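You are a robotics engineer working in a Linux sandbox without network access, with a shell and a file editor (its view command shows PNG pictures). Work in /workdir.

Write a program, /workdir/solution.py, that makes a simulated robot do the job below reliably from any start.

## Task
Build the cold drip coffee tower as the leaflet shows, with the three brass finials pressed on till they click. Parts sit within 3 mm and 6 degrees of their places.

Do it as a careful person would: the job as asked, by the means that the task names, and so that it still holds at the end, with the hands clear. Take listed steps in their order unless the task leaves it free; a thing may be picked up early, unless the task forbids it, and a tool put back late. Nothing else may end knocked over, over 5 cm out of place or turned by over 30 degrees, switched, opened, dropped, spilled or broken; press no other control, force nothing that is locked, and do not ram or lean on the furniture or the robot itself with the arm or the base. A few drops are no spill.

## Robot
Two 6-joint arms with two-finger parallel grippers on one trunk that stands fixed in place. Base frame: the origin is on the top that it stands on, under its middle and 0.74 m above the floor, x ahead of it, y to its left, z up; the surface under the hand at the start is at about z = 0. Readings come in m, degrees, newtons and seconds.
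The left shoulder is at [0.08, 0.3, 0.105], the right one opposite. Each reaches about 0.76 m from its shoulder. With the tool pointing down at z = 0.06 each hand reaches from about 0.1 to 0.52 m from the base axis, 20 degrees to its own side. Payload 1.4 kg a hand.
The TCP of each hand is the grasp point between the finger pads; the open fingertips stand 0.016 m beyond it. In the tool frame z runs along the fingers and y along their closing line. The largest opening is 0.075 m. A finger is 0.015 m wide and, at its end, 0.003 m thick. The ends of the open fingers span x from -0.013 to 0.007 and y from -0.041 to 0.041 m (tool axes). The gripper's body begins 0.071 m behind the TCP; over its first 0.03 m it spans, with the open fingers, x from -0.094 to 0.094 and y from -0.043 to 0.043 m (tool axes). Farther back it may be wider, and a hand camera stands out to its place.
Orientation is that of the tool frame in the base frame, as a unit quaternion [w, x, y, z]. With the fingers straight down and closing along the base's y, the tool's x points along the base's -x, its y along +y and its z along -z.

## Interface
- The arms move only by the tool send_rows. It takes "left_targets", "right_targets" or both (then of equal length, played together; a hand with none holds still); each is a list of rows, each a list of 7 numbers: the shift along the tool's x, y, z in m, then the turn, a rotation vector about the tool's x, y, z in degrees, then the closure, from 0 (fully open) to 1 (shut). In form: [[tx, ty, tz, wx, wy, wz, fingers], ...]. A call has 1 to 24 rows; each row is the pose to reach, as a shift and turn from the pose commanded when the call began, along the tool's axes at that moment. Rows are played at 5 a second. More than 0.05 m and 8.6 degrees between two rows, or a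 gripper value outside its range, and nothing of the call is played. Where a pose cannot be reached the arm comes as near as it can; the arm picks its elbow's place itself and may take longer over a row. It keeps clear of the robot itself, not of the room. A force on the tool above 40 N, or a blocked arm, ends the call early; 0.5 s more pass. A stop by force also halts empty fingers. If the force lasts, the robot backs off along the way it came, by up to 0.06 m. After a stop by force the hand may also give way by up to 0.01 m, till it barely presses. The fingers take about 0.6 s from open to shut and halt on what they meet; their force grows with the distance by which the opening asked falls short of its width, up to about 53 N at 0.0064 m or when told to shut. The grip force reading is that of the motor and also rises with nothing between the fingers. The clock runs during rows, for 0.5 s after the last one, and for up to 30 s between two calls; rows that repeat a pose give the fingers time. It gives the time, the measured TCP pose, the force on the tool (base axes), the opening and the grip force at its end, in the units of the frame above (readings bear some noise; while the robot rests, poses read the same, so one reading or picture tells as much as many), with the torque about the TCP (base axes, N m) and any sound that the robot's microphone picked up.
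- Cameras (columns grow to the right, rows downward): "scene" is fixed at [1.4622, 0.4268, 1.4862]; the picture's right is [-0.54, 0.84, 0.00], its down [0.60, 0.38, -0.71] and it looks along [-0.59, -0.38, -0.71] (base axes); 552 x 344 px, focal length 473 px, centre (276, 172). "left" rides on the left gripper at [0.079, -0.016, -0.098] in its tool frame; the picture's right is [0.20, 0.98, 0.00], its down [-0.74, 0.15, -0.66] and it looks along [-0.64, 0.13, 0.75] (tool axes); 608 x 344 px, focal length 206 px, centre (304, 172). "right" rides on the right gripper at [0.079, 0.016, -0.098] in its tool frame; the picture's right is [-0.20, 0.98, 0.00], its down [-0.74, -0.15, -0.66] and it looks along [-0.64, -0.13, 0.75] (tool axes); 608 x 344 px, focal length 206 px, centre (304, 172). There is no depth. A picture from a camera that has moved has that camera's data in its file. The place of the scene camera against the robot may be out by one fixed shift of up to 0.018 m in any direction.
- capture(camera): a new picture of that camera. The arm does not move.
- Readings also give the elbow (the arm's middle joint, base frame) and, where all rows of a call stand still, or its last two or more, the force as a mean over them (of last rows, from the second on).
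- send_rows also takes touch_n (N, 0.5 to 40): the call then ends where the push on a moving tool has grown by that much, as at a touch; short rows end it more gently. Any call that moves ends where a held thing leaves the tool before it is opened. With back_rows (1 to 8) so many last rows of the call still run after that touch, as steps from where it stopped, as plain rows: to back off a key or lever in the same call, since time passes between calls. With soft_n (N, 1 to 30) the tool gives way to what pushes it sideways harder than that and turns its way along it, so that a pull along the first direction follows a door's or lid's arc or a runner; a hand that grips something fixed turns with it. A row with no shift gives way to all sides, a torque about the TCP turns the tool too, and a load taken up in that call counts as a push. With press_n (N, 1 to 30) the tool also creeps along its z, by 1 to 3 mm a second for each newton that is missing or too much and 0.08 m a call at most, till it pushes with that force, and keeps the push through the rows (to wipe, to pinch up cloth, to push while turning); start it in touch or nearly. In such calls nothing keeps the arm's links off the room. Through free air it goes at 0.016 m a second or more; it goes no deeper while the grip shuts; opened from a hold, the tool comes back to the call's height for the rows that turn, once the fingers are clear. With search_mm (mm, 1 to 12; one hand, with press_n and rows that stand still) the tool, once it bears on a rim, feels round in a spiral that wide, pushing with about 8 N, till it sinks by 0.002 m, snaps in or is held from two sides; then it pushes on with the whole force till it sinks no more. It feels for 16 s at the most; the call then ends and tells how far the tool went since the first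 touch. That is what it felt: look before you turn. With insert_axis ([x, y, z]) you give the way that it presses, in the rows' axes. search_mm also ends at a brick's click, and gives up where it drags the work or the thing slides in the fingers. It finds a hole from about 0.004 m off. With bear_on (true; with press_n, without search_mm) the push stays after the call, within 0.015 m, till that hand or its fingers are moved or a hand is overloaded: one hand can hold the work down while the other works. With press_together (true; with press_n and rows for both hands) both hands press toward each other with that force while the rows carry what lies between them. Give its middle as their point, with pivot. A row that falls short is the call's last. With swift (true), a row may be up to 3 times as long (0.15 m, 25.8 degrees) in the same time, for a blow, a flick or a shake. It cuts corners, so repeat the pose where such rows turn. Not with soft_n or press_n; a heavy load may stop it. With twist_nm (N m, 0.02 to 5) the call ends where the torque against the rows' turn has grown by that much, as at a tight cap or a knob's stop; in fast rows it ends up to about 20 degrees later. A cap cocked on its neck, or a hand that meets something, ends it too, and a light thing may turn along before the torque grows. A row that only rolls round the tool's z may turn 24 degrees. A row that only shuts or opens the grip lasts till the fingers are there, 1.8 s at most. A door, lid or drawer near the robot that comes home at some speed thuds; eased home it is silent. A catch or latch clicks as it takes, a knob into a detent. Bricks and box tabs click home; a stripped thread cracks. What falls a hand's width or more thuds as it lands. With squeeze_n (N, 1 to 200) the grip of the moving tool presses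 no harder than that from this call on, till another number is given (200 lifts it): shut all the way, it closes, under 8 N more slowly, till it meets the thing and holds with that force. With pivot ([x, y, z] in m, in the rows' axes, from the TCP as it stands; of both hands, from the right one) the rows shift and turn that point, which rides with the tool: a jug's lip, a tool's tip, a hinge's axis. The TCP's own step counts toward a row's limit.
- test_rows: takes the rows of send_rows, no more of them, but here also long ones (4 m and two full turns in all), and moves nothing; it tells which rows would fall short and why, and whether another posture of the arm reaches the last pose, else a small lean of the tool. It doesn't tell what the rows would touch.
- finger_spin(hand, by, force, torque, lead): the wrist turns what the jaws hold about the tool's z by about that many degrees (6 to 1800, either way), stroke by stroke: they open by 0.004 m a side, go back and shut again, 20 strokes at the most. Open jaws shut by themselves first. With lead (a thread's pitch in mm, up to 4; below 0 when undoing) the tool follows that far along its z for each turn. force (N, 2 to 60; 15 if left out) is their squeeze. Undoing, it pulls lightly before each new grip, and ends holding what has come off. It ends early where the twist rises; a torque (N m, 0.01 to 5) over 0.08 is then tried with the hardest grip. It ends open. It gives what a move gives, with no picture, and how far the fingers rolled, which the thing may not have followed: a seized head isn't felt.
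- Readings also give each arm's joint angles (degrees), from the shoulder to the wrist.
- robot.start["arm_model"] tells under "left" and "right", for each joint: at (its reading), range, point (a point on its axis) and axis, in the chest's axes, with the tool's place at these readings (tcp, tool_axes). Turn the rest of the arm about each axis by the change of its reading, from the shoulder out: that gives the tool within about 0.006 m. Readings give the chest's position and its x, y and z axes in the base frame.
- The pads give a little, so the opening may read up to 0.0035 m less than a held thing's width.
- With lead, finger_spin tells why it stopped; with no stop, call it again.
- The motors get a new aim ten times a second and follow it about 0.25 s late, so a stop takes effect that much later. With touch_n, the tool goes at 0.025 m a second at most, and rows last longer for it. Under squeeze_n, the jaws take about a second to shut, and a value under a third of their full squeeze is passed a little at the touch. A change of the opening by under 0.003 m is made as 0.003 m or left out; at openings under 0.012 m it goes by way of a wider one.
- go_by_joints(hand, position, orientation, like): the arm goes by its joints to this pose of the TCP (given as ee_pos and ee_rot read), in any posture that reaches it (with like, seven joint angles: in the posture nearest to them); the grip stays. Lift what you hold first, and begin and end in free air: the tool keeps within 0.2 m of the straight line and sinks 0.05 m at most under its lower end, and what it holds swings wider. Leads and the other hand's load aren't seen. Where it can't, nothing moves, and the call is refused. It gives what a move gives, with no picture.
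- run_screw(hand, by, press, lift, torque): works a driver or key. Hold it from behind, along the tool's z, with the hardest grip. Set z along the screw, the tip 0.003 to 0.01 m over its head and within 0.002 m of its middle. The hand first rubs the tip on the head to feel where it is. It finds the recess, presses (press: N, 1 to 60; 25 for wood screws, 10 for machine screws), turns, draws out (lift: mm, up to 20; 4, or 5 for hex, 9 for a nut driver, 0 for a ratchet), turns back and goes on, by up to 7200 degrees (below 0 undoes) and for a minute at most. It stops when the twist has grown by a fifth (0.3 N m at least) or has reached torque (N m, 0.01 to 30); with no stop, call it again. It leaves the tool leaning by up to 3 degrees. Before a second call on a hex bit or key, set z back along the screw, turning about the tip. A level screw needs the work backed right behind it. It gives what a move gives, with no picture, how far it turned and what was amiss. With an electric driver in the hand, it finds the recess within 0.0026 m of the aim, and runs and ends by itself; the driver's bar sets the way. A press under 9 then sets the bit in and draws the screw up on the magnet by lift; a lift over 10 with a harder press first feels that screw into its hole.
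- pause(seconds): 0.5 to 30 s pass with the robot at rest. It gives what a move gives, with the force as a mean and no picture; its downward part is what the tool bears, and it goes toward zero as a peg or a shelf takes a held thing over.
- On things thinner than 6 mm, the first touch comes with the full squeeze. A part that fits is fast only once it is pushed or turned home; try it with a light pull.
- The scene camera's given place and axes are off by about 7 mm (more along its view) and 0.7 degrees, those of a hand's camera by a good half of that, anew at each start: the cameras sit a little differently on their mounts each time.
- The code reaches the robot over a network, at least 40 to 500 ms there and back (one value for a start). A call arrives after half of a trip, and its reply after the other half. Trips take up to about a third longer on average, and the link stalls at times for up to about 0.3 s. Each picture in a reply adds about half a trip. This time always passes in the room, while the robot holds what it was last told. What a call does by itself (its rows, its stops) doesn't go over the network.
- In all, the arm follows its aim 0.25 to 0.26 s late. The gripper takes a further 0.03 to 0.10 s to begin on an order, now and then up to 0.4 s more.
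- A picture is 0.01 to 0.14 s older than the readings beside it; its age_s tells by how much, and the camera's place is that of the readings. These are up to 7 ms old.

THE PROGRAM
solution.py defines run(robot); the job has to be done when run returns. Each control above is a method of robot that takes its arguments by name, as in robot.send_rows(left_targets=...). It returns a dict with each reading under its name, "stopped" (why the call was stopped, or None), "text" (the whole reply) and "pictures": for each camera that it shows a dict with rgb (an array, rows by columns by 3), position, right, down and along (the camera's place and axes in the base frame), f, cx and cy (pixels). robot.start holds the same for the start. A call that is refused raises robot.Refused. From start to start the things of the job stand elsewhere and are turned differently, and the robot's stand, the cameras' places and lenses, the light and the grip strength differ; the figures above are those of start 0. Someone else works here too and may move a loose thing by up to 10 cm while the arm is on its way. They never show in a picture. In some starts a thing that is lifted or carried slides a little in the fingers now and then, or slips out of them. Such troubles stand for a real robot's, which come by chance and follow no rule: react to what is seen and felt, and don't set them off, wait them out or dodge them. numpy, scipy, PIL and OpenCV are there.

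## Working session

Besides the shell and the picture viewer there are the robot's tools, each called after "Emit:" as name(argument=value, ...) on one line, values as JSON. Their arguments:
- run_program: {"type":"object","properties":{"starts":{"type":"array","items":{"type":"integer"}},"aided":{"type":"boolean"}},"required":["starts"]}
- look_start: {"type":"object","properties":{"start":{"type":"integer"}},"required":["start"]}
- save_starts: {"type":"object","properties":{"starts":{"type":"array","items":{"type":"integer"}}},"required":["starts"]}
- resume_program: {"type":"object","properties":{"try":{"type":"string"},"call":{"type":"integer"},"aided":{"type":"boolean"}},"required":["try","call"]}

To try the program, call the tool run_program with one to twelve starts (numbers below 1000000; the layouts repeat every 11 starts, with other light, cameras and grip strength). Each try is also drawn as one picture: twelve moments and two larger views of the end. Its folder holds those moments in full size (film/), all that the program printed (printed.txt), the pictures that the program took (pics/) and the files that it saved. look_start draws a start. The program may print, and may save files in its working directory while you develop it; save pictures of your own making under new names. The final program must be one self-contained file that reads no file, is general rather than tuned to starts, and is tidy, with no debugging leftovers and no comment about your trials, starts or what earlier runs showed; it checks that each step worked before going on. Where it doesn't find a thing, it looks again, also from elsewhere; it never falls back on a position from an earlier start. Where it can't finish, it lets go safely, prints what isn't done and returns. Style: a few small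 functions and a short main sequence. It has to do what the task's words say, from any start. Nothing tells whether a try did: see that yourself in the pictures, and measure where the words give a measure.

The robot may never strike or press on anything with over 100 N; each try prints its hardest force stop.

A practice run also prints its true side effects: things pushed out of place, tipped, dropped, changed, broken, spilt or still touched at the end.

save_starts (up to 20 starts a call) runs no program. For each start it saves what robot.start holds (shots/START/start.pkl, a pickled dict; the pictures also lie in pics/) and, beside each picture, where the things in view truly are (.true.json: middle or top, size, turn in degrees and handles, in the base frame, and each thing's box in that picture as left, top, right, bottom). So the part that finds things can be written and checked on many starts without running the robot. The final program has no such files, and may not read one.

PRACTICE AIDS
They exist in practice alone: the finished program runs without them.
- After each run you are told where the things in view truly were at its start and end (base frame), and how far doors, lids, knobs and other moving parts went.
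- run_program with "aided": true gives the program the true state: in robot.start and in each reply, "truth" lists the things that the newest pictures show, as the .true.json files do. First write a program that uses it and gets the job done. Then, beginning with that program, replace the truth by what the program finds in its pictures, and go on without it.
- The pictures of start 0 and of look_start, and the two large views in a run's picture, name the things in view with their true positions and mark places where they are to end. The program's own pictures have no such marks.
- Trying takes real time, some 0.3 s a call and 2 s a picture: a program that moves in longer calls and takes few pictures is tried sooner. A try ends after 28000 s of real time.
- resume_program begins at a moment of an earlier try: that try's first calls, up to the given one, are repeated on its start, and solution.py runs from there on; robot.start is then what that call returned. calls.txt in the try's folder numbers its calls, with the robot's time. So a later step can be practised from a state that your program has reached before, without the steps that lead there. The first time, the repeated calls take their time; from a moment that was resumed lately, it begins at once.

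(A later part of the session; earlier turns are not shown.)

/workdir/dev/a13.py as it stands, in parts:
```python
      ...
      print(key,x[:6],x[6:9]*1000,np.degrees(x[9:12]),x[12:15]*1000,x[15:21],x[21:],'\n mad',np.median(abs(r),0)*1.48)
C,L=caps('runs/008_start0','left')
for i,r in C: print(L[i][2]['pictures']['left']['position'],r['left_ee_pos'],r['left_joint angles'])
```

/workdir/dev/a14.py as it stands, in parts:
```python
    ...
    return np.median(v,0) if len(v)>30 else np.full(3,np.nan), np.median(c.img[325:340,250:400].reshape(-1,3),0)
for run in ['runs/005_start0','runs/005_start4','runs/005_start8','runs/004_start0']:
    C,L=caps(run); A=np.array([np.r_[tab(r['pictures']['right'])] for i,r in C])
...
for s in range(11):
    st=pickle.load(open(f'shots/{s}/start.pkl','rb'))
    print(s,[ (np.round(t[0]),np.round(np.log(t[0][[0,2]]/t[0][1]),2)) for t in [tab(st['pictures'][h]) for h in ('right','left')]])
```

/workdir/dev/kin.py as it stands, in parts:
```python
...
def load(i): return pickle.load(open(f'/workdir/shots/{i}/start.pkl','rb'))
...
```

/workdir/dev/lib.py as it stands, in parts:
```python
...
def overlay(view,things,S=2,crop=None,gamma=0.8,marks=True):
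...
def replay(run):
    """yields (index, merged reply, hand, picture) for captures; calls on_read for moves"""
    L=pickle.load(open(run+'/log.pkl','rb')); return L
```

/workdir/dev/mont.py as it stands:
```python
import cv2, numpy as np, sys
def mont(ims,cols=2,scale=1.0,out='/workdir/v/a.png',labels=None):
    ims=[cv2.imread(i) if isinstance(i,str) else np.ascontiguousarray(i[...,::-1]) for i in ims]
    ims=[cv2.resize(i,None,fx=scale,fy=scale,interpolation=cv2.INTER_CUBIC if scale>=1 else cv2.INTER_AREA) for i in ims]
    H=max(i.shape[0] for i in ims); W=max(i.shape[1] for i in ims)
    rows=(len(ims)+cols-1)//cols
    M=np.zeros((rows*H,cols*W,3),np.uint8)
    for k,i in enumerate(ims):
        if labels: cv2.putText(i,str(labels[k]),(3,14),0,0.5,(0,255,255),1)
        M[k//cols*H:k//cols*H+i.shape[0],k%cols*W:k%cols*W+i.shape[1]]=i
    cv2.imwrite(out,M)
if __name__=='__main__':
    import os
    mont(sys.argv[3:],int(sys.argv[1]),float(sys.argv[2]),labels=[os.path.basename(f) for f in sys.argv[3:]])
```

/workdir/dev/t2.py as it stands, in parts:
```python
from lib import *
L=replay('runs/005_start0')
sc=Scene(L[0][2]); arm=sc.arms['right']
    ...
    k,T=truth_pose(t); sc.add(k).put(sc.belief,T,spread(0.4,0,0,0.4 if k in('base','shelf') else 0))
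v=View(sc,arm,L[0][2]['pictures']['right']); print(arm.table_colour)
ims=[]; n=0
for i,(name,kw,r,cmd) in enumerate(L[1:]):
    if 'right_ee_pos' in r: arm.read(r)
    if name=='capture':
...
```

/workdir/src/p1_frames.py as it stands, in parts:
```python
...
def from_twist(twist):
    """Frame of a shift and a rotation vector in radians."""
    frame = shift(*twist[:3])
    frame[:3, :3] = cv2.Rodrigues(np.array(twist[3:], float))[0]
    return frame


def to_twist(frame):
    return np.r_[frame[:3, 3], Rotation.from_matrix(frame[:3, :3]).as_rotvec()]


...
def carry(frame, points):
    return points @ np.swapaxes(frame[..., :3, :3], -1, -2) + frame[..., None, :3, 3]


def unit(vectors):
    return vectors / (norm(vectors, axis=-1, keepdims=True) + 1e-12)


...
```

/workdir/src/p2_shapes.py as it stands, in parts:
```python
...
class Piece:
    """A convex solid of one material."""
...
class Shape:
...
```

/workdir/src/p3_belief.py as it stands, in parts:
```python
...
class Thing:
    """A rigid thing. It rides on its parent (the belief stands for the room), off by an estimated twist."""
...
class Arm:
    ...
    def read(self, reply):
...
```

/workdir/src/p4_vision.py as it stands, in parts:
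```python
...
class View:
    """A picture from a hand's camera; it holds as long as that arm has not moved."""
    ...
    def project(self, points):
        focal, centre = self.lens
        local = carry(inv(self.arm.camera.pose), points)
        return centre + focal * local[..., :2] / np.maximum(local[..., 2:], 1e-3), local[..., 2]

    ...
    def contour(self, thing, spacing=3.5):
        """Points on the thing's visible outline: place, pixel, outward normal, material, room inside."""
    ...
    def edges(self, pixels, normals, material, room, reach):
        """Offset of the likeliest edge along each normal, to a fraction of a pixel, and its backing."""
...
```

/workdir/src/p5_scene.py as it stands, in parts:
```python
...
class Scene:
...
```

View /workdir/v/a.png

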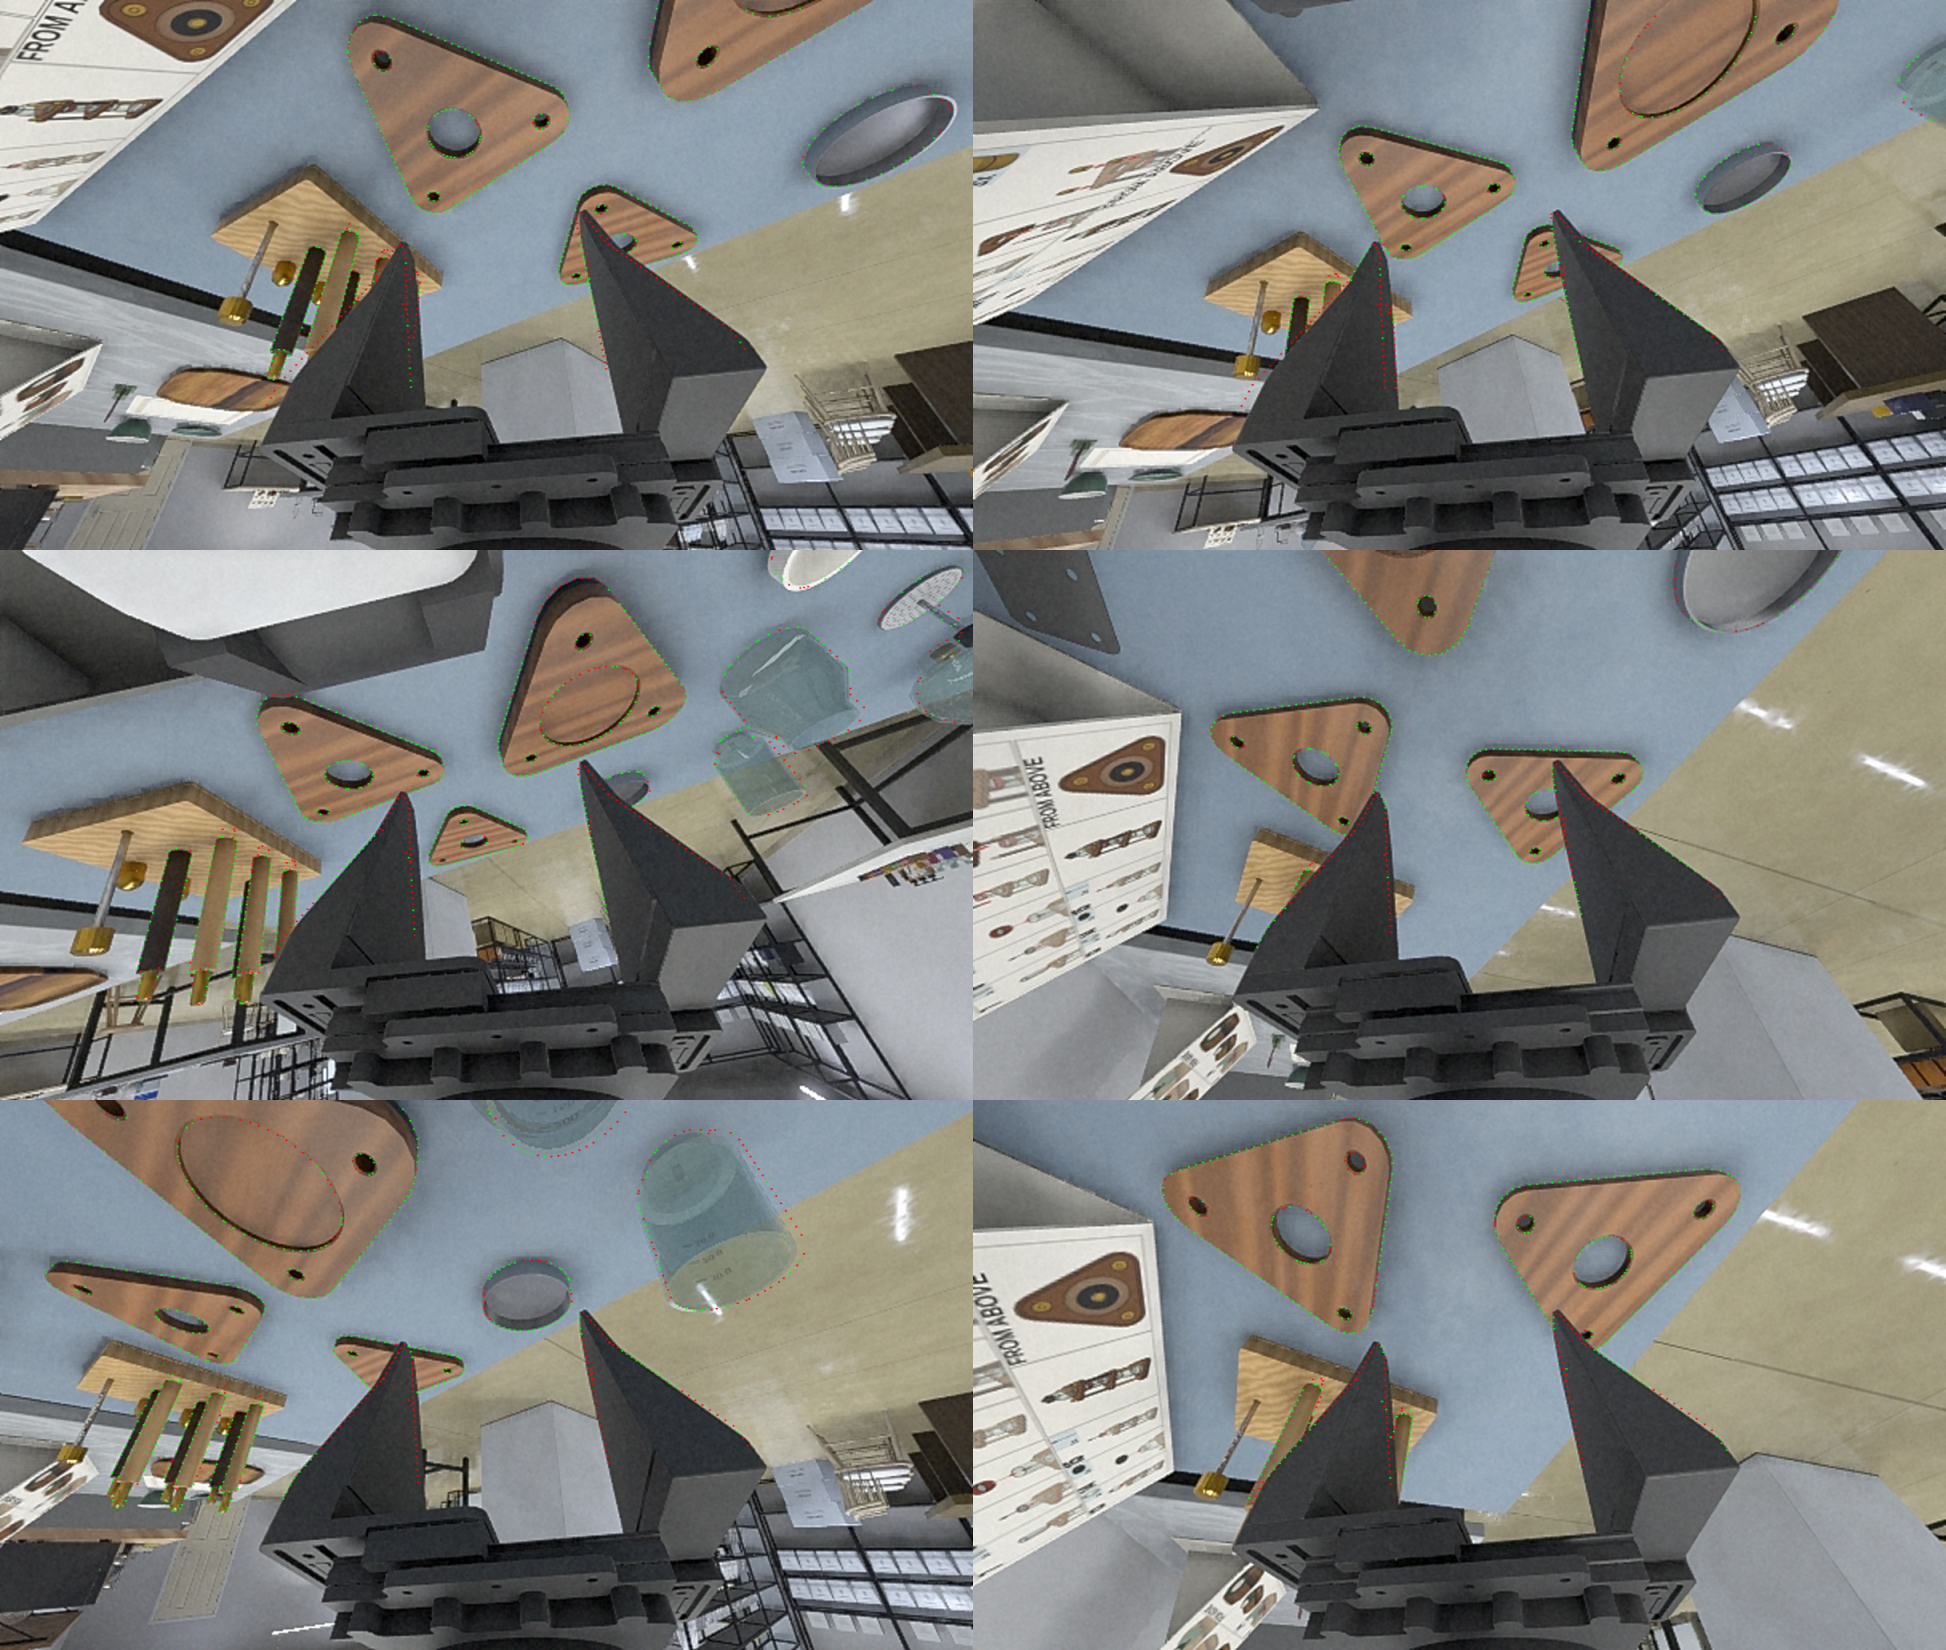

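```bash
cd /workdir && cat > dev/t3.py <<'E'
from lib import *
from scipy.optimize import least_squares
def poly_dist(uv,e):
    h=uv[cv2.convexHull(uv.astype(np.float32),returnPoints=False)[:,0]]
    d=np.roll(h,-1,0)-h; n=unit(np.c_[d[:,1],-d[:,0]]); n*=np.sign(((h-h.mean(0))*n).sum(1))[:,None]
    return ((e[:,None]-h[None])*n[None]).sum(2).max(1)
# sections: x0,x1,yin,yout,z
P0=np.array([[-3,3,0,2,16],[-10,3,0,3,9],[-20,3,0,6.5,-6],[-52,3,2,25,-48],[-60,3,2,25,-58]],float)
SG=np.array([[3,3,.01,1,.01],[4,3,.01,.5,3],[6,3,.3,2,3],[10,3,2,3,3],[10,3,2,3,3]],float)
def pts(P,side):
    B=[np.array(list(itertools.product((x0,x1),(side*yi,side*yo),(z,))))*MM for x0,x1,yi,yo,z in P]
    return [np.concatenate(B[:3]),np.concatenate(B[2:])]
sets=[]
for s in range(11):
    st=pickle.load(open(f'shots/{s}/start.pkl','rb'))
    for h in MIRROR: sets.append((h,st,[(st,st['pictures'][h])]))
for run,h,sl,k in [('runs/005_start0','right',slice(-4,None),0),('runs/005_start4','right',slice(-4,None),8),('runs/005_start8','right',slice(-4,None),16),('runs/008_start0','left',slice(0,5),1)]:
    L=replay(run); C=[]
    for name,kw,r,*_ in L:
        if 'right_ee_pos' in r: last=r
        if name=='capture': C.append((last,r['pictures'][h]))
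    sets[k][2].extend(C[sl])
P=P0.copy()
for it in range(4):
    for side in(-1,1): FINGERS[side]=Shape([Piece('hand',p) for p in pts(P,side)])
    data=[]; ims=[]
    for h,st,C in sets:
        sc=Scene(st); arm=sc.arms[h]; obs=[]; View(sc,arm,st['pictures'][h])
        for r,pic in C:
            arm.read(r); v=View(sc,arm,pic); both=Thing(sc.belief,'f',Shape([Piece('hand',p+[0,side*arm.opening/2,0]) for side in(-1,1) for p in pts(P,side)]))
            both.put(arm,arm.pose,np.zeros(6)); fs=arm.fingers; arm.fingers={0:both}
            sh=v.fit(both,need=0.1)
            _,uv,n,m,room=v.contour(both,2); off,b=v.edges(uv,n,m,room,3 if it<2 else 1.5); e=(uv+off[:,None]*n)[b>0.5]
            cam=inv(arm.pose)@arm.camera.pose
            D=np.array([abs(poly_dist(v.project(carry(arm.pose,p.corners))[0],uv[b>0.5])) for p in both.shape.pieces]).argmin(0)
            obs.append((arm.opening,e,D)); 
            if it==3 and (len(C)>1 and len(ims)<5 or len(C)==1 and len(ims)in(7,8,9) or len(ims) in (5,6) and h=='left'): ims.append(overlay(v,[both],3,(150,115,470,290)))
            arm.fingers=fs
        pic=st['pictures'][h]; G=np.eye(4); G[:3,:3]=Rotation.from_matrix(np.stack([pic['right'],pic['down'],pic['along']],1)).as_matrix(); G[:3,3]=pic['position']
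        T=np.eye(4); T[:3,:3]=Rotation.from_quat(st[h+'_ee_rot'],scalar_first=True).as_matrix(); T[:3,3]=st[h+'_ee_pos']; G=inv(T)@G
        data.append((G,pic['f'],obs,to_twist(inv(G)@cam),h))
    SM=np.r_[[0.003]*3,[0.005]*3,0.007,0.7,0.7]
    def one(P,d,m):
        G,f,obs=d[:3]; C=inv(G@from_twist(m[:6])); out=[]
        for op,e,D in obs:
            for k,p in enumerate([p+[0,side*op/2,0] for side in(-1,1) for p in pts(P,side)]):
                X=carry(C,p); out.append(poly_dist(X[:,:2]/X[:,2:]*f*(1+m[6])+[303.5,171.5]+m[7:],e[D==k]))
        return np.concatenate(out)
    z=((P-P0)/SG).ravel(); M=[np.r_[d[3],0,0,0]/SM for d in data]
    for gn in range(4):
        H=np.eye(25); g=z.copy(); keep=[]; al=[]
        for d,m in zip(data,M):
            f=lambda x:one(P0+SG*x[:25].reshape(5,5),d,x[25:]*SM); x=np.r_[z,m]; r=f(x); J=np.stack([(f(x+1e-3*e)-r)/1e-3 for e in np.eye(34)],1)
            w=1/(1+(r/0.5)**2)/1.0; A=J.T@(J*w[:,None]); bb=J.T@(w*r); Di=inv(A[25:,25:]+np.eye(9)); b2=bb[25:]+m
            H+=A[:25,:25]-A[:25,25:]@Di@A[25:,:25]; g+=bb[:25]-A[:25,25:]@Di@b2; keep.append((Di,A[25:,:25],b2)); al.append(r)
        dz=-np.linalg.solve(H,g); z+=dz; M=[m-Di@(b2+B@dz) for m,(Di,B,b2) in zip(M,keep)]
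    P=P0+SG*z.reshape(5,5); print(P.round(2),np.median(abs(np.concatenate(al))))
print(SG*np.sqrt(np.diag(inv(H))).reshape(5,5))
A=np.array([np.r_[(MIRROR[d[4]]@d[0]@from_twist((m*SM)[:6]))[:3,3]*1000,np.degrees((m*SM)[3:6]),(m*SM)[6:],(MIRROR[d[4]]@d[0])[:3,3]*1000] for d,m in zip(data,M)]); print(A.round(3)); print(A.mean(0),A.std(0))
mont(ims,2,1.0)
E
python3 dev/t3.py
```

```text
[[ -5.74   4.72  -0.     3.09  16.  ]
 [-12.47   3.    -0.     3.     9.23]
 [-21.56   4.57  -0.32   5.11  -4.19]
 [-52.55   5.57   3.54  22.35 -48.58]
 [-73.87   1.27   4.52  26.57 -54.74]] 0.21994928073282694
[[ -5.73   4.72  -0.     3.32  16.  ]
 [-13.51   3.    -0.     3.     7.97]
 [-21.64   4.96  -0.18   4.59  -3.63]
 [-56.25   5.54   3.26  22.41 -48.46]
 [-72.77   1.22   4.08  26.98 -55.69]] 0.2101561619501311
[[ -5.71   4.77  -0.     3.28  16.  ]
 [-13.58   3.    -0.     3.     7.87]
 [-21.53   5.    -0.15   4.45  -3.32]
 [-55.97   5.61   3.2   22.35 -48.5 ]
 [-72.24   0.87   3.95  27.42 -55.66]] 0.2070350039824551
[[ -5.73   4.74  -0.     3.37  16.  ]
 [-13.59   3.    -0.     3.     7.81]
 [-21.25   5.08  -0.14   4.16  -2.84]
 [-54.19   5.54   3.26  22.42 -48.51]
 [-72.36   0.63   3.92  27.7  -56.07]] 0.20379684526661634
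[[0.6718 0.5983 0.0099 0.086  0.01  ]
 [1.4567 3.     0.01   0.5    1.6167]
 [0.6226 0.5991 0.0566 0.1253 0.2153]
 [9.4246 0.5966 0.4455 0.161  0.2906]
 [1.2528 0.6317 0.2469 0.1974 0.2436]]
[[  79.585   13.652 -101.774   -0.123    0.217    0.026   -0.007   -0.413   -0.257   77.944   15.548  -97.965]
 [  81.435   16.952 -101.501   -0.325   -0.168    0.47    -0.005    0.042   -0.343   79.165   15.594  -97.521]
 [  77.455   12.128  -99.463   -0.061    0.072    0.369   -0.      -0.358   -0.107   76.948   17.035  -98.42 ]
 [  80.124   17.149 -105.652   -0.046   -0.09    -0.058   -0.006    0.214   -0.036   79.447   16.696  -96.934]
 [  85.936   11.294  -95.851    0.113   -0.077   -0.071   -0.001    0.02     0.199   79.582   15.598  -98.196]
 [  79.651   15.693  -94.998    0.138   -0.002   -0.069   -0.001    0.096    0.201   77.973   15.494  -97.751]
 [  73.462   19.173  -89.837    0.111   -0.011   -0.188    0.004    0.072    0.057   78.715   17.506  -98.336]
 [  74.778   15.878  -95.675    0.018   -0.133   -0.404    0.001    0.476   -0.064   78.434   17.248  -97.583]
 [  78.611   11.665  -97.231   -0.157    0.005   -0.019   -0.003   -0.147   -0.196   79.786   16.098  -98.396]
 [  77.852   14.708  -99.167   -0.019   -0.017   -0.244   -0.001    0.177   -0.091   77.464   16.193  -97.406]
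 [  80.829   17.259 -100.29    -0.045    0.008   -0.29    -0.003   -0.141   -0.084   78.672   17.659  -97.984]
 [  79.687   18.721  -98.676    0.017    0.       0.209   -0.004    0.039   -0.037   78.392   17.339  -97.327]
 [  79.48    14.416  -98.204   -0.123    0.061    0.301    0.001   -0.244   -0.142   79.517   17.311  -98.344]
 [  81.051   19.612  -99.07    -0.106    0.091    0.195   -0.002   -0.145   -0.152   77.468   17.19   -97.569]
 [  81.307   23.368  -98.709    0.019    0.145    0.085   -0.001   -0.283    0.04    79.322   17.243  -98.397]
 [  79.167   15.074  -99.065    0.027   -0.037   -0.225   -0.002    0.175    0.019   77.873   16.594  -97.749]
 [  75.999   15.679  -94.26     0.041    0.21     0.071   -0.003   -0.277    0.121   79.655   15.154  -98.295]
 [  73.614   14.946  -95.436   -0.095   -0.166   -0.058    0.003    0.459   -0.059   77.664   15.297  -97.485]
 [  79.725   17.328 -103.125   -0.059    0.122    0.06    -0.002   -0.291   -0.115   79.591   14.999  -98.498]
 [  75.173   14.542 -100.264    0.058   -0.093   -0.331   -0.002    0.284    0.005   78.53    15.147  -97.189]
 [  76.692   14.125  -99.406    0.036   -0.005    0.003    0.      -0.127   -0.058   79.476   16.393  -98.617]
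 [  79.991   12.918  -97.405    0.075    0.042   -0.236   -0.003   -0.042    0.052   77.67    15.793  -97.507]]
[ 78.7093  15.74   -98.4116  -0.0231   0.008   -0.0184  -0.0017  -0.0189  -0.0476  78.604   16.324  -97.885 ] [2.8577 2.7947 3.2606 0.1041 0.105  0.225  0.0026 0.2446 0.13   0.8561 0.8692 0.4771]
```

View /workdir/v/a.png

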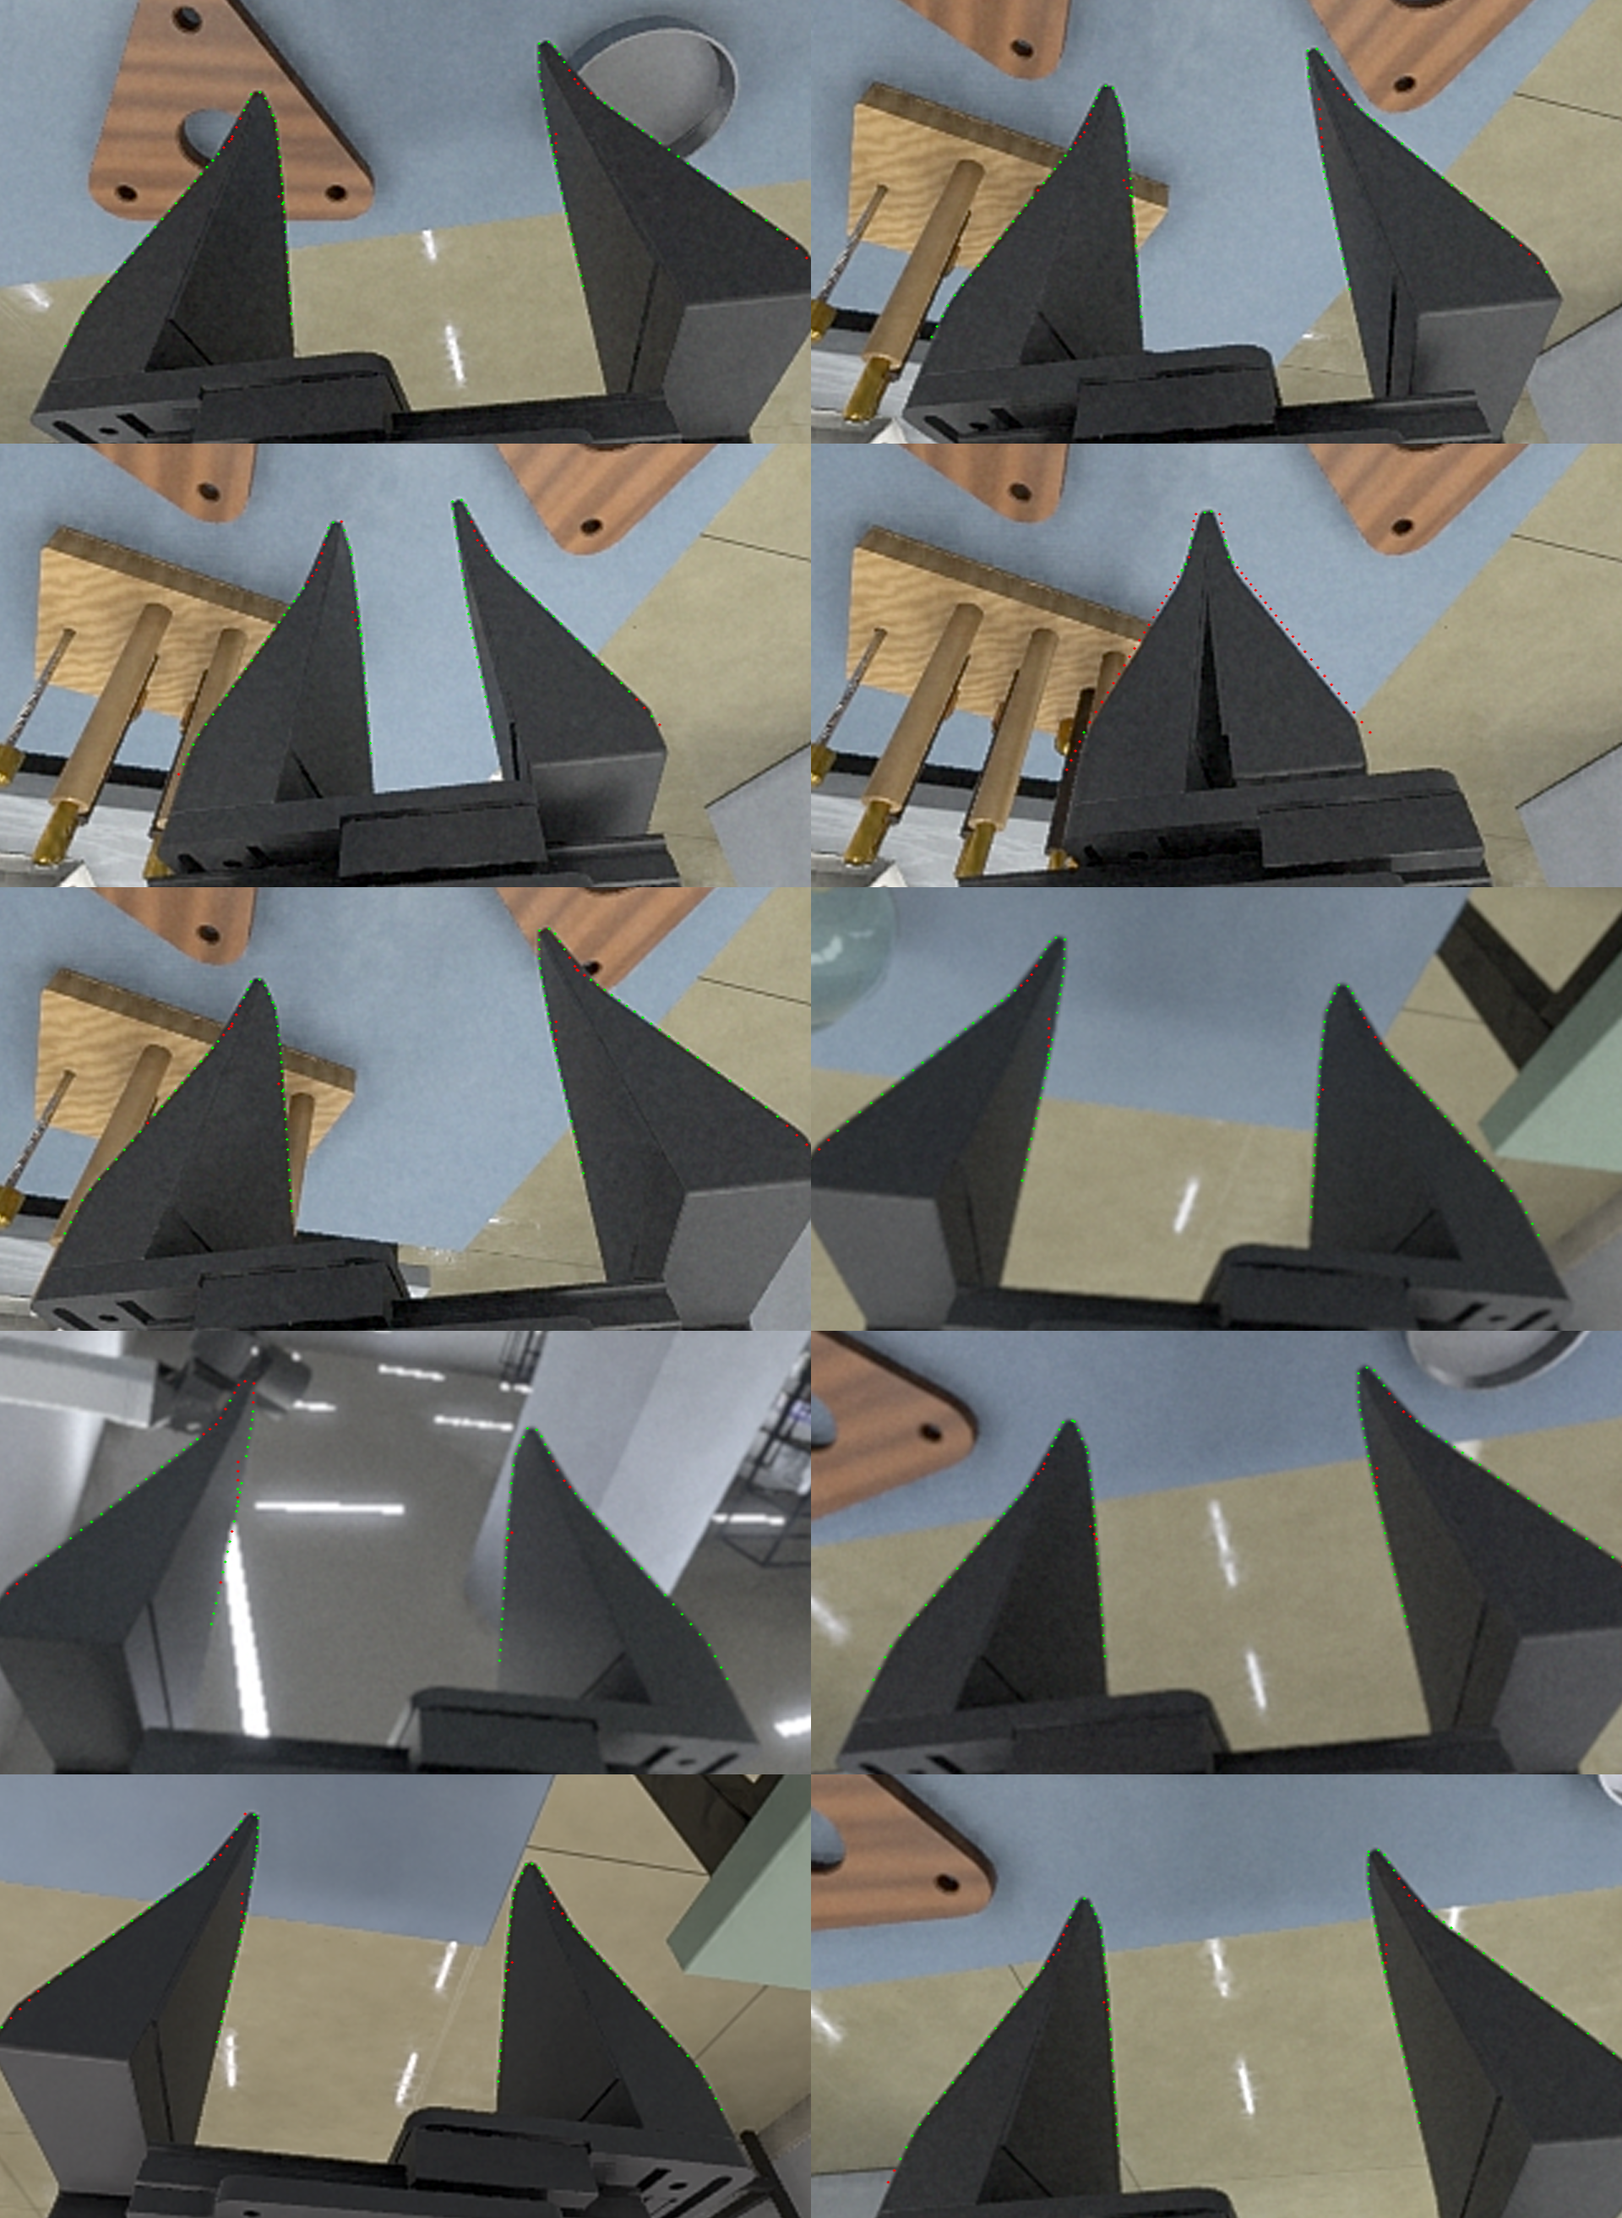

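```bash
cd /workdir && python3 - <<'E'
s=open('dev/t3.py').read()
s=s.replace("sets[k][2].extend(C[sl])","sets[k][2].extend([c for c in C[sl] if c[0][h+'_opening']>0.005])")
s=s.replace("P0=np.array([[-3,3,0,2,16],[-10,3,0,3,9],[-20,3,0,6.5,-6],[-52,3,2,25,-48],[-60,3,2,25,-58]],float)","P0=np.array([[-5.5,4.7,0,3,16],[-13,4.7,0,3,8],[-23,5,0,6.8,-7],[-54,5.5,3,22.5,-48],[-72,5.5,3.5,24.5,-57]],float)")
s=s.replace("SG=np.array([[3,3,.01,1,.01],[4,3,.01,.5,3],[6,3,.3,2,3],[10,3,2,3,3],[10,3,2,3,3]],float)","SG=np.array([[3,3,.01,1,.01],[4,3,.01,.5,3],[6,3,.1,1,1],[10,3,2,3,3],[10,1,2,3,3]],float)")
s=s.replace("e=(uv+off[:,None]*n)[b>0.5]","e=(uv+off[:,None]*n)[b>0.5]")
s=s.replace("print(A.round(3)); ","print(A[[0,8,16]].round(3)); ").replace("mont(ims,2,1.0)","mont(ims[:4],2,1.0)")
open('dev/t3.py','w').write(s)
E
python3 dev/t3.py | tail -16
```

```text
 [-53.35   6.34   4.35  22.81 -47.49]
 [-71.84   1.18   4.44  28.56 -54.18]] 0.15897041331157435
[[ -4.23   6.38  -0.     2.99  16.  ]
 [-15.12   4.7    0.     3.     4.29]
 [-22.69   6.03   0.03   6.28  -6.47]
 [-53.38   6.37   4.28  22.88 -47.52]
 [-72.22   1.06   4.5   28.73 -54.37]] 0.1597793058347341
[[0.5413 0.4781 0.0099 0.0799 0.01  ]
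 [1.1359 3.     0.01   0.5    1.3152]
 [0.4951 0.4698 0.0495 0.1094 0.1864]
 [9.958  0.4718 0.6817 0.1922 0.291 ]
 [1.1962 0.4636 0.243  0.1794 0.199 ]]
[[  81.359   14.204 -101.905   -0.172    0.09     0.023   -0.005   -0.193   -0.326   77.944   15.548  -97.965]
 [  80.397   12.007  -97.434   -0.183   -0.074   -0.045   -0.001   -0.03    -0.236   79.786   16.098  -98.396]
 [  77.608   16.161  -93.9     -0.058    0.081    0.039   -0.004   -0.102   -0.059   79.655   15.154  -98.295]]
[ 80.28    16.0398 -98.3467  -0.0409   0.0031  -0.0162  -0.0017  -0.0376  -0.0829  78.604   16.324  -97.885 ] [2.9008 2.8372 3.3331 0.1008 0.0759 0.2148 0.0022 0.1842 0.1144 0.8561 0.8692 0.4771]
```

View /workdir/v/a.png

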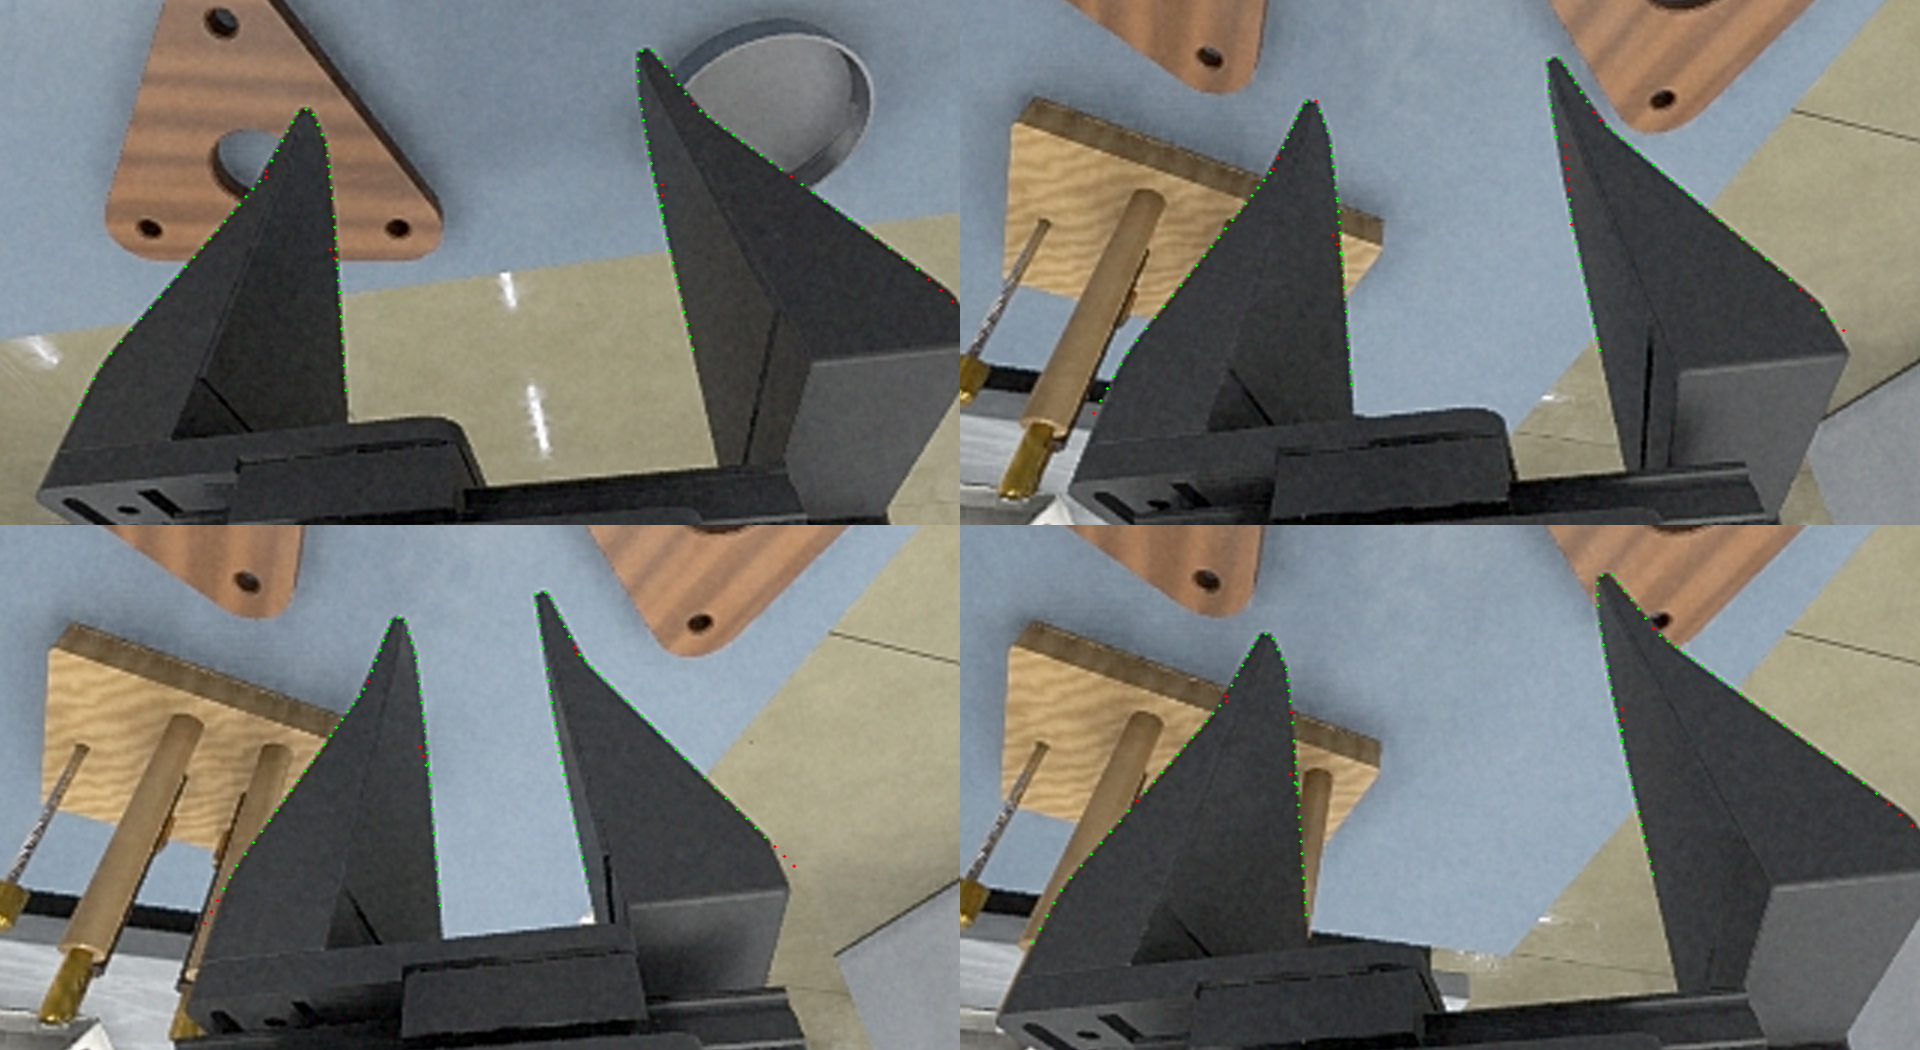

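```bash
cd /workdir && cat > dev/t4.py <<'E'
from lib import *
ims=[]
for s in range(11):
    st=pickle.load(open(f'shots/{s}/start.pkl','rb')); p=st['pictures']['scene']
    S=500; X,Y=np.meshgrid(np.arange(-0.3,0.65,1/S),np.arange(0.35,-1.0,-1/S)); P=np.stack([X,Y,0*X],-1)-p['position']
    u=(P@p['right'])/(P@p['along'])*p['f']+p['cx']-.5; v=(P@p['down'])/(P@p['along'])*p['f']+p['cy']-.5
    im=cv2.remap(p['rgb'],u.astype(np.float32),v.astype(np.float32),cv2.INTER_CUBIC)
    for x in np.arange(-0.2,0.61,0.1):
        for y in np.arange(-0.9,0.31,0.1): cv2.circle(im,(int((x+0.3)*S),int((0.35-y)*S)),2,(255,0,0) if abs(x)<1e-6 or abs(y)<1e-6 else (255,255,0),-1)
    ims.append(im)
mont(ims,4,1.0,labels=list(range(11)))
E
python3 dev/t4.py
```

```text
(no output)
```

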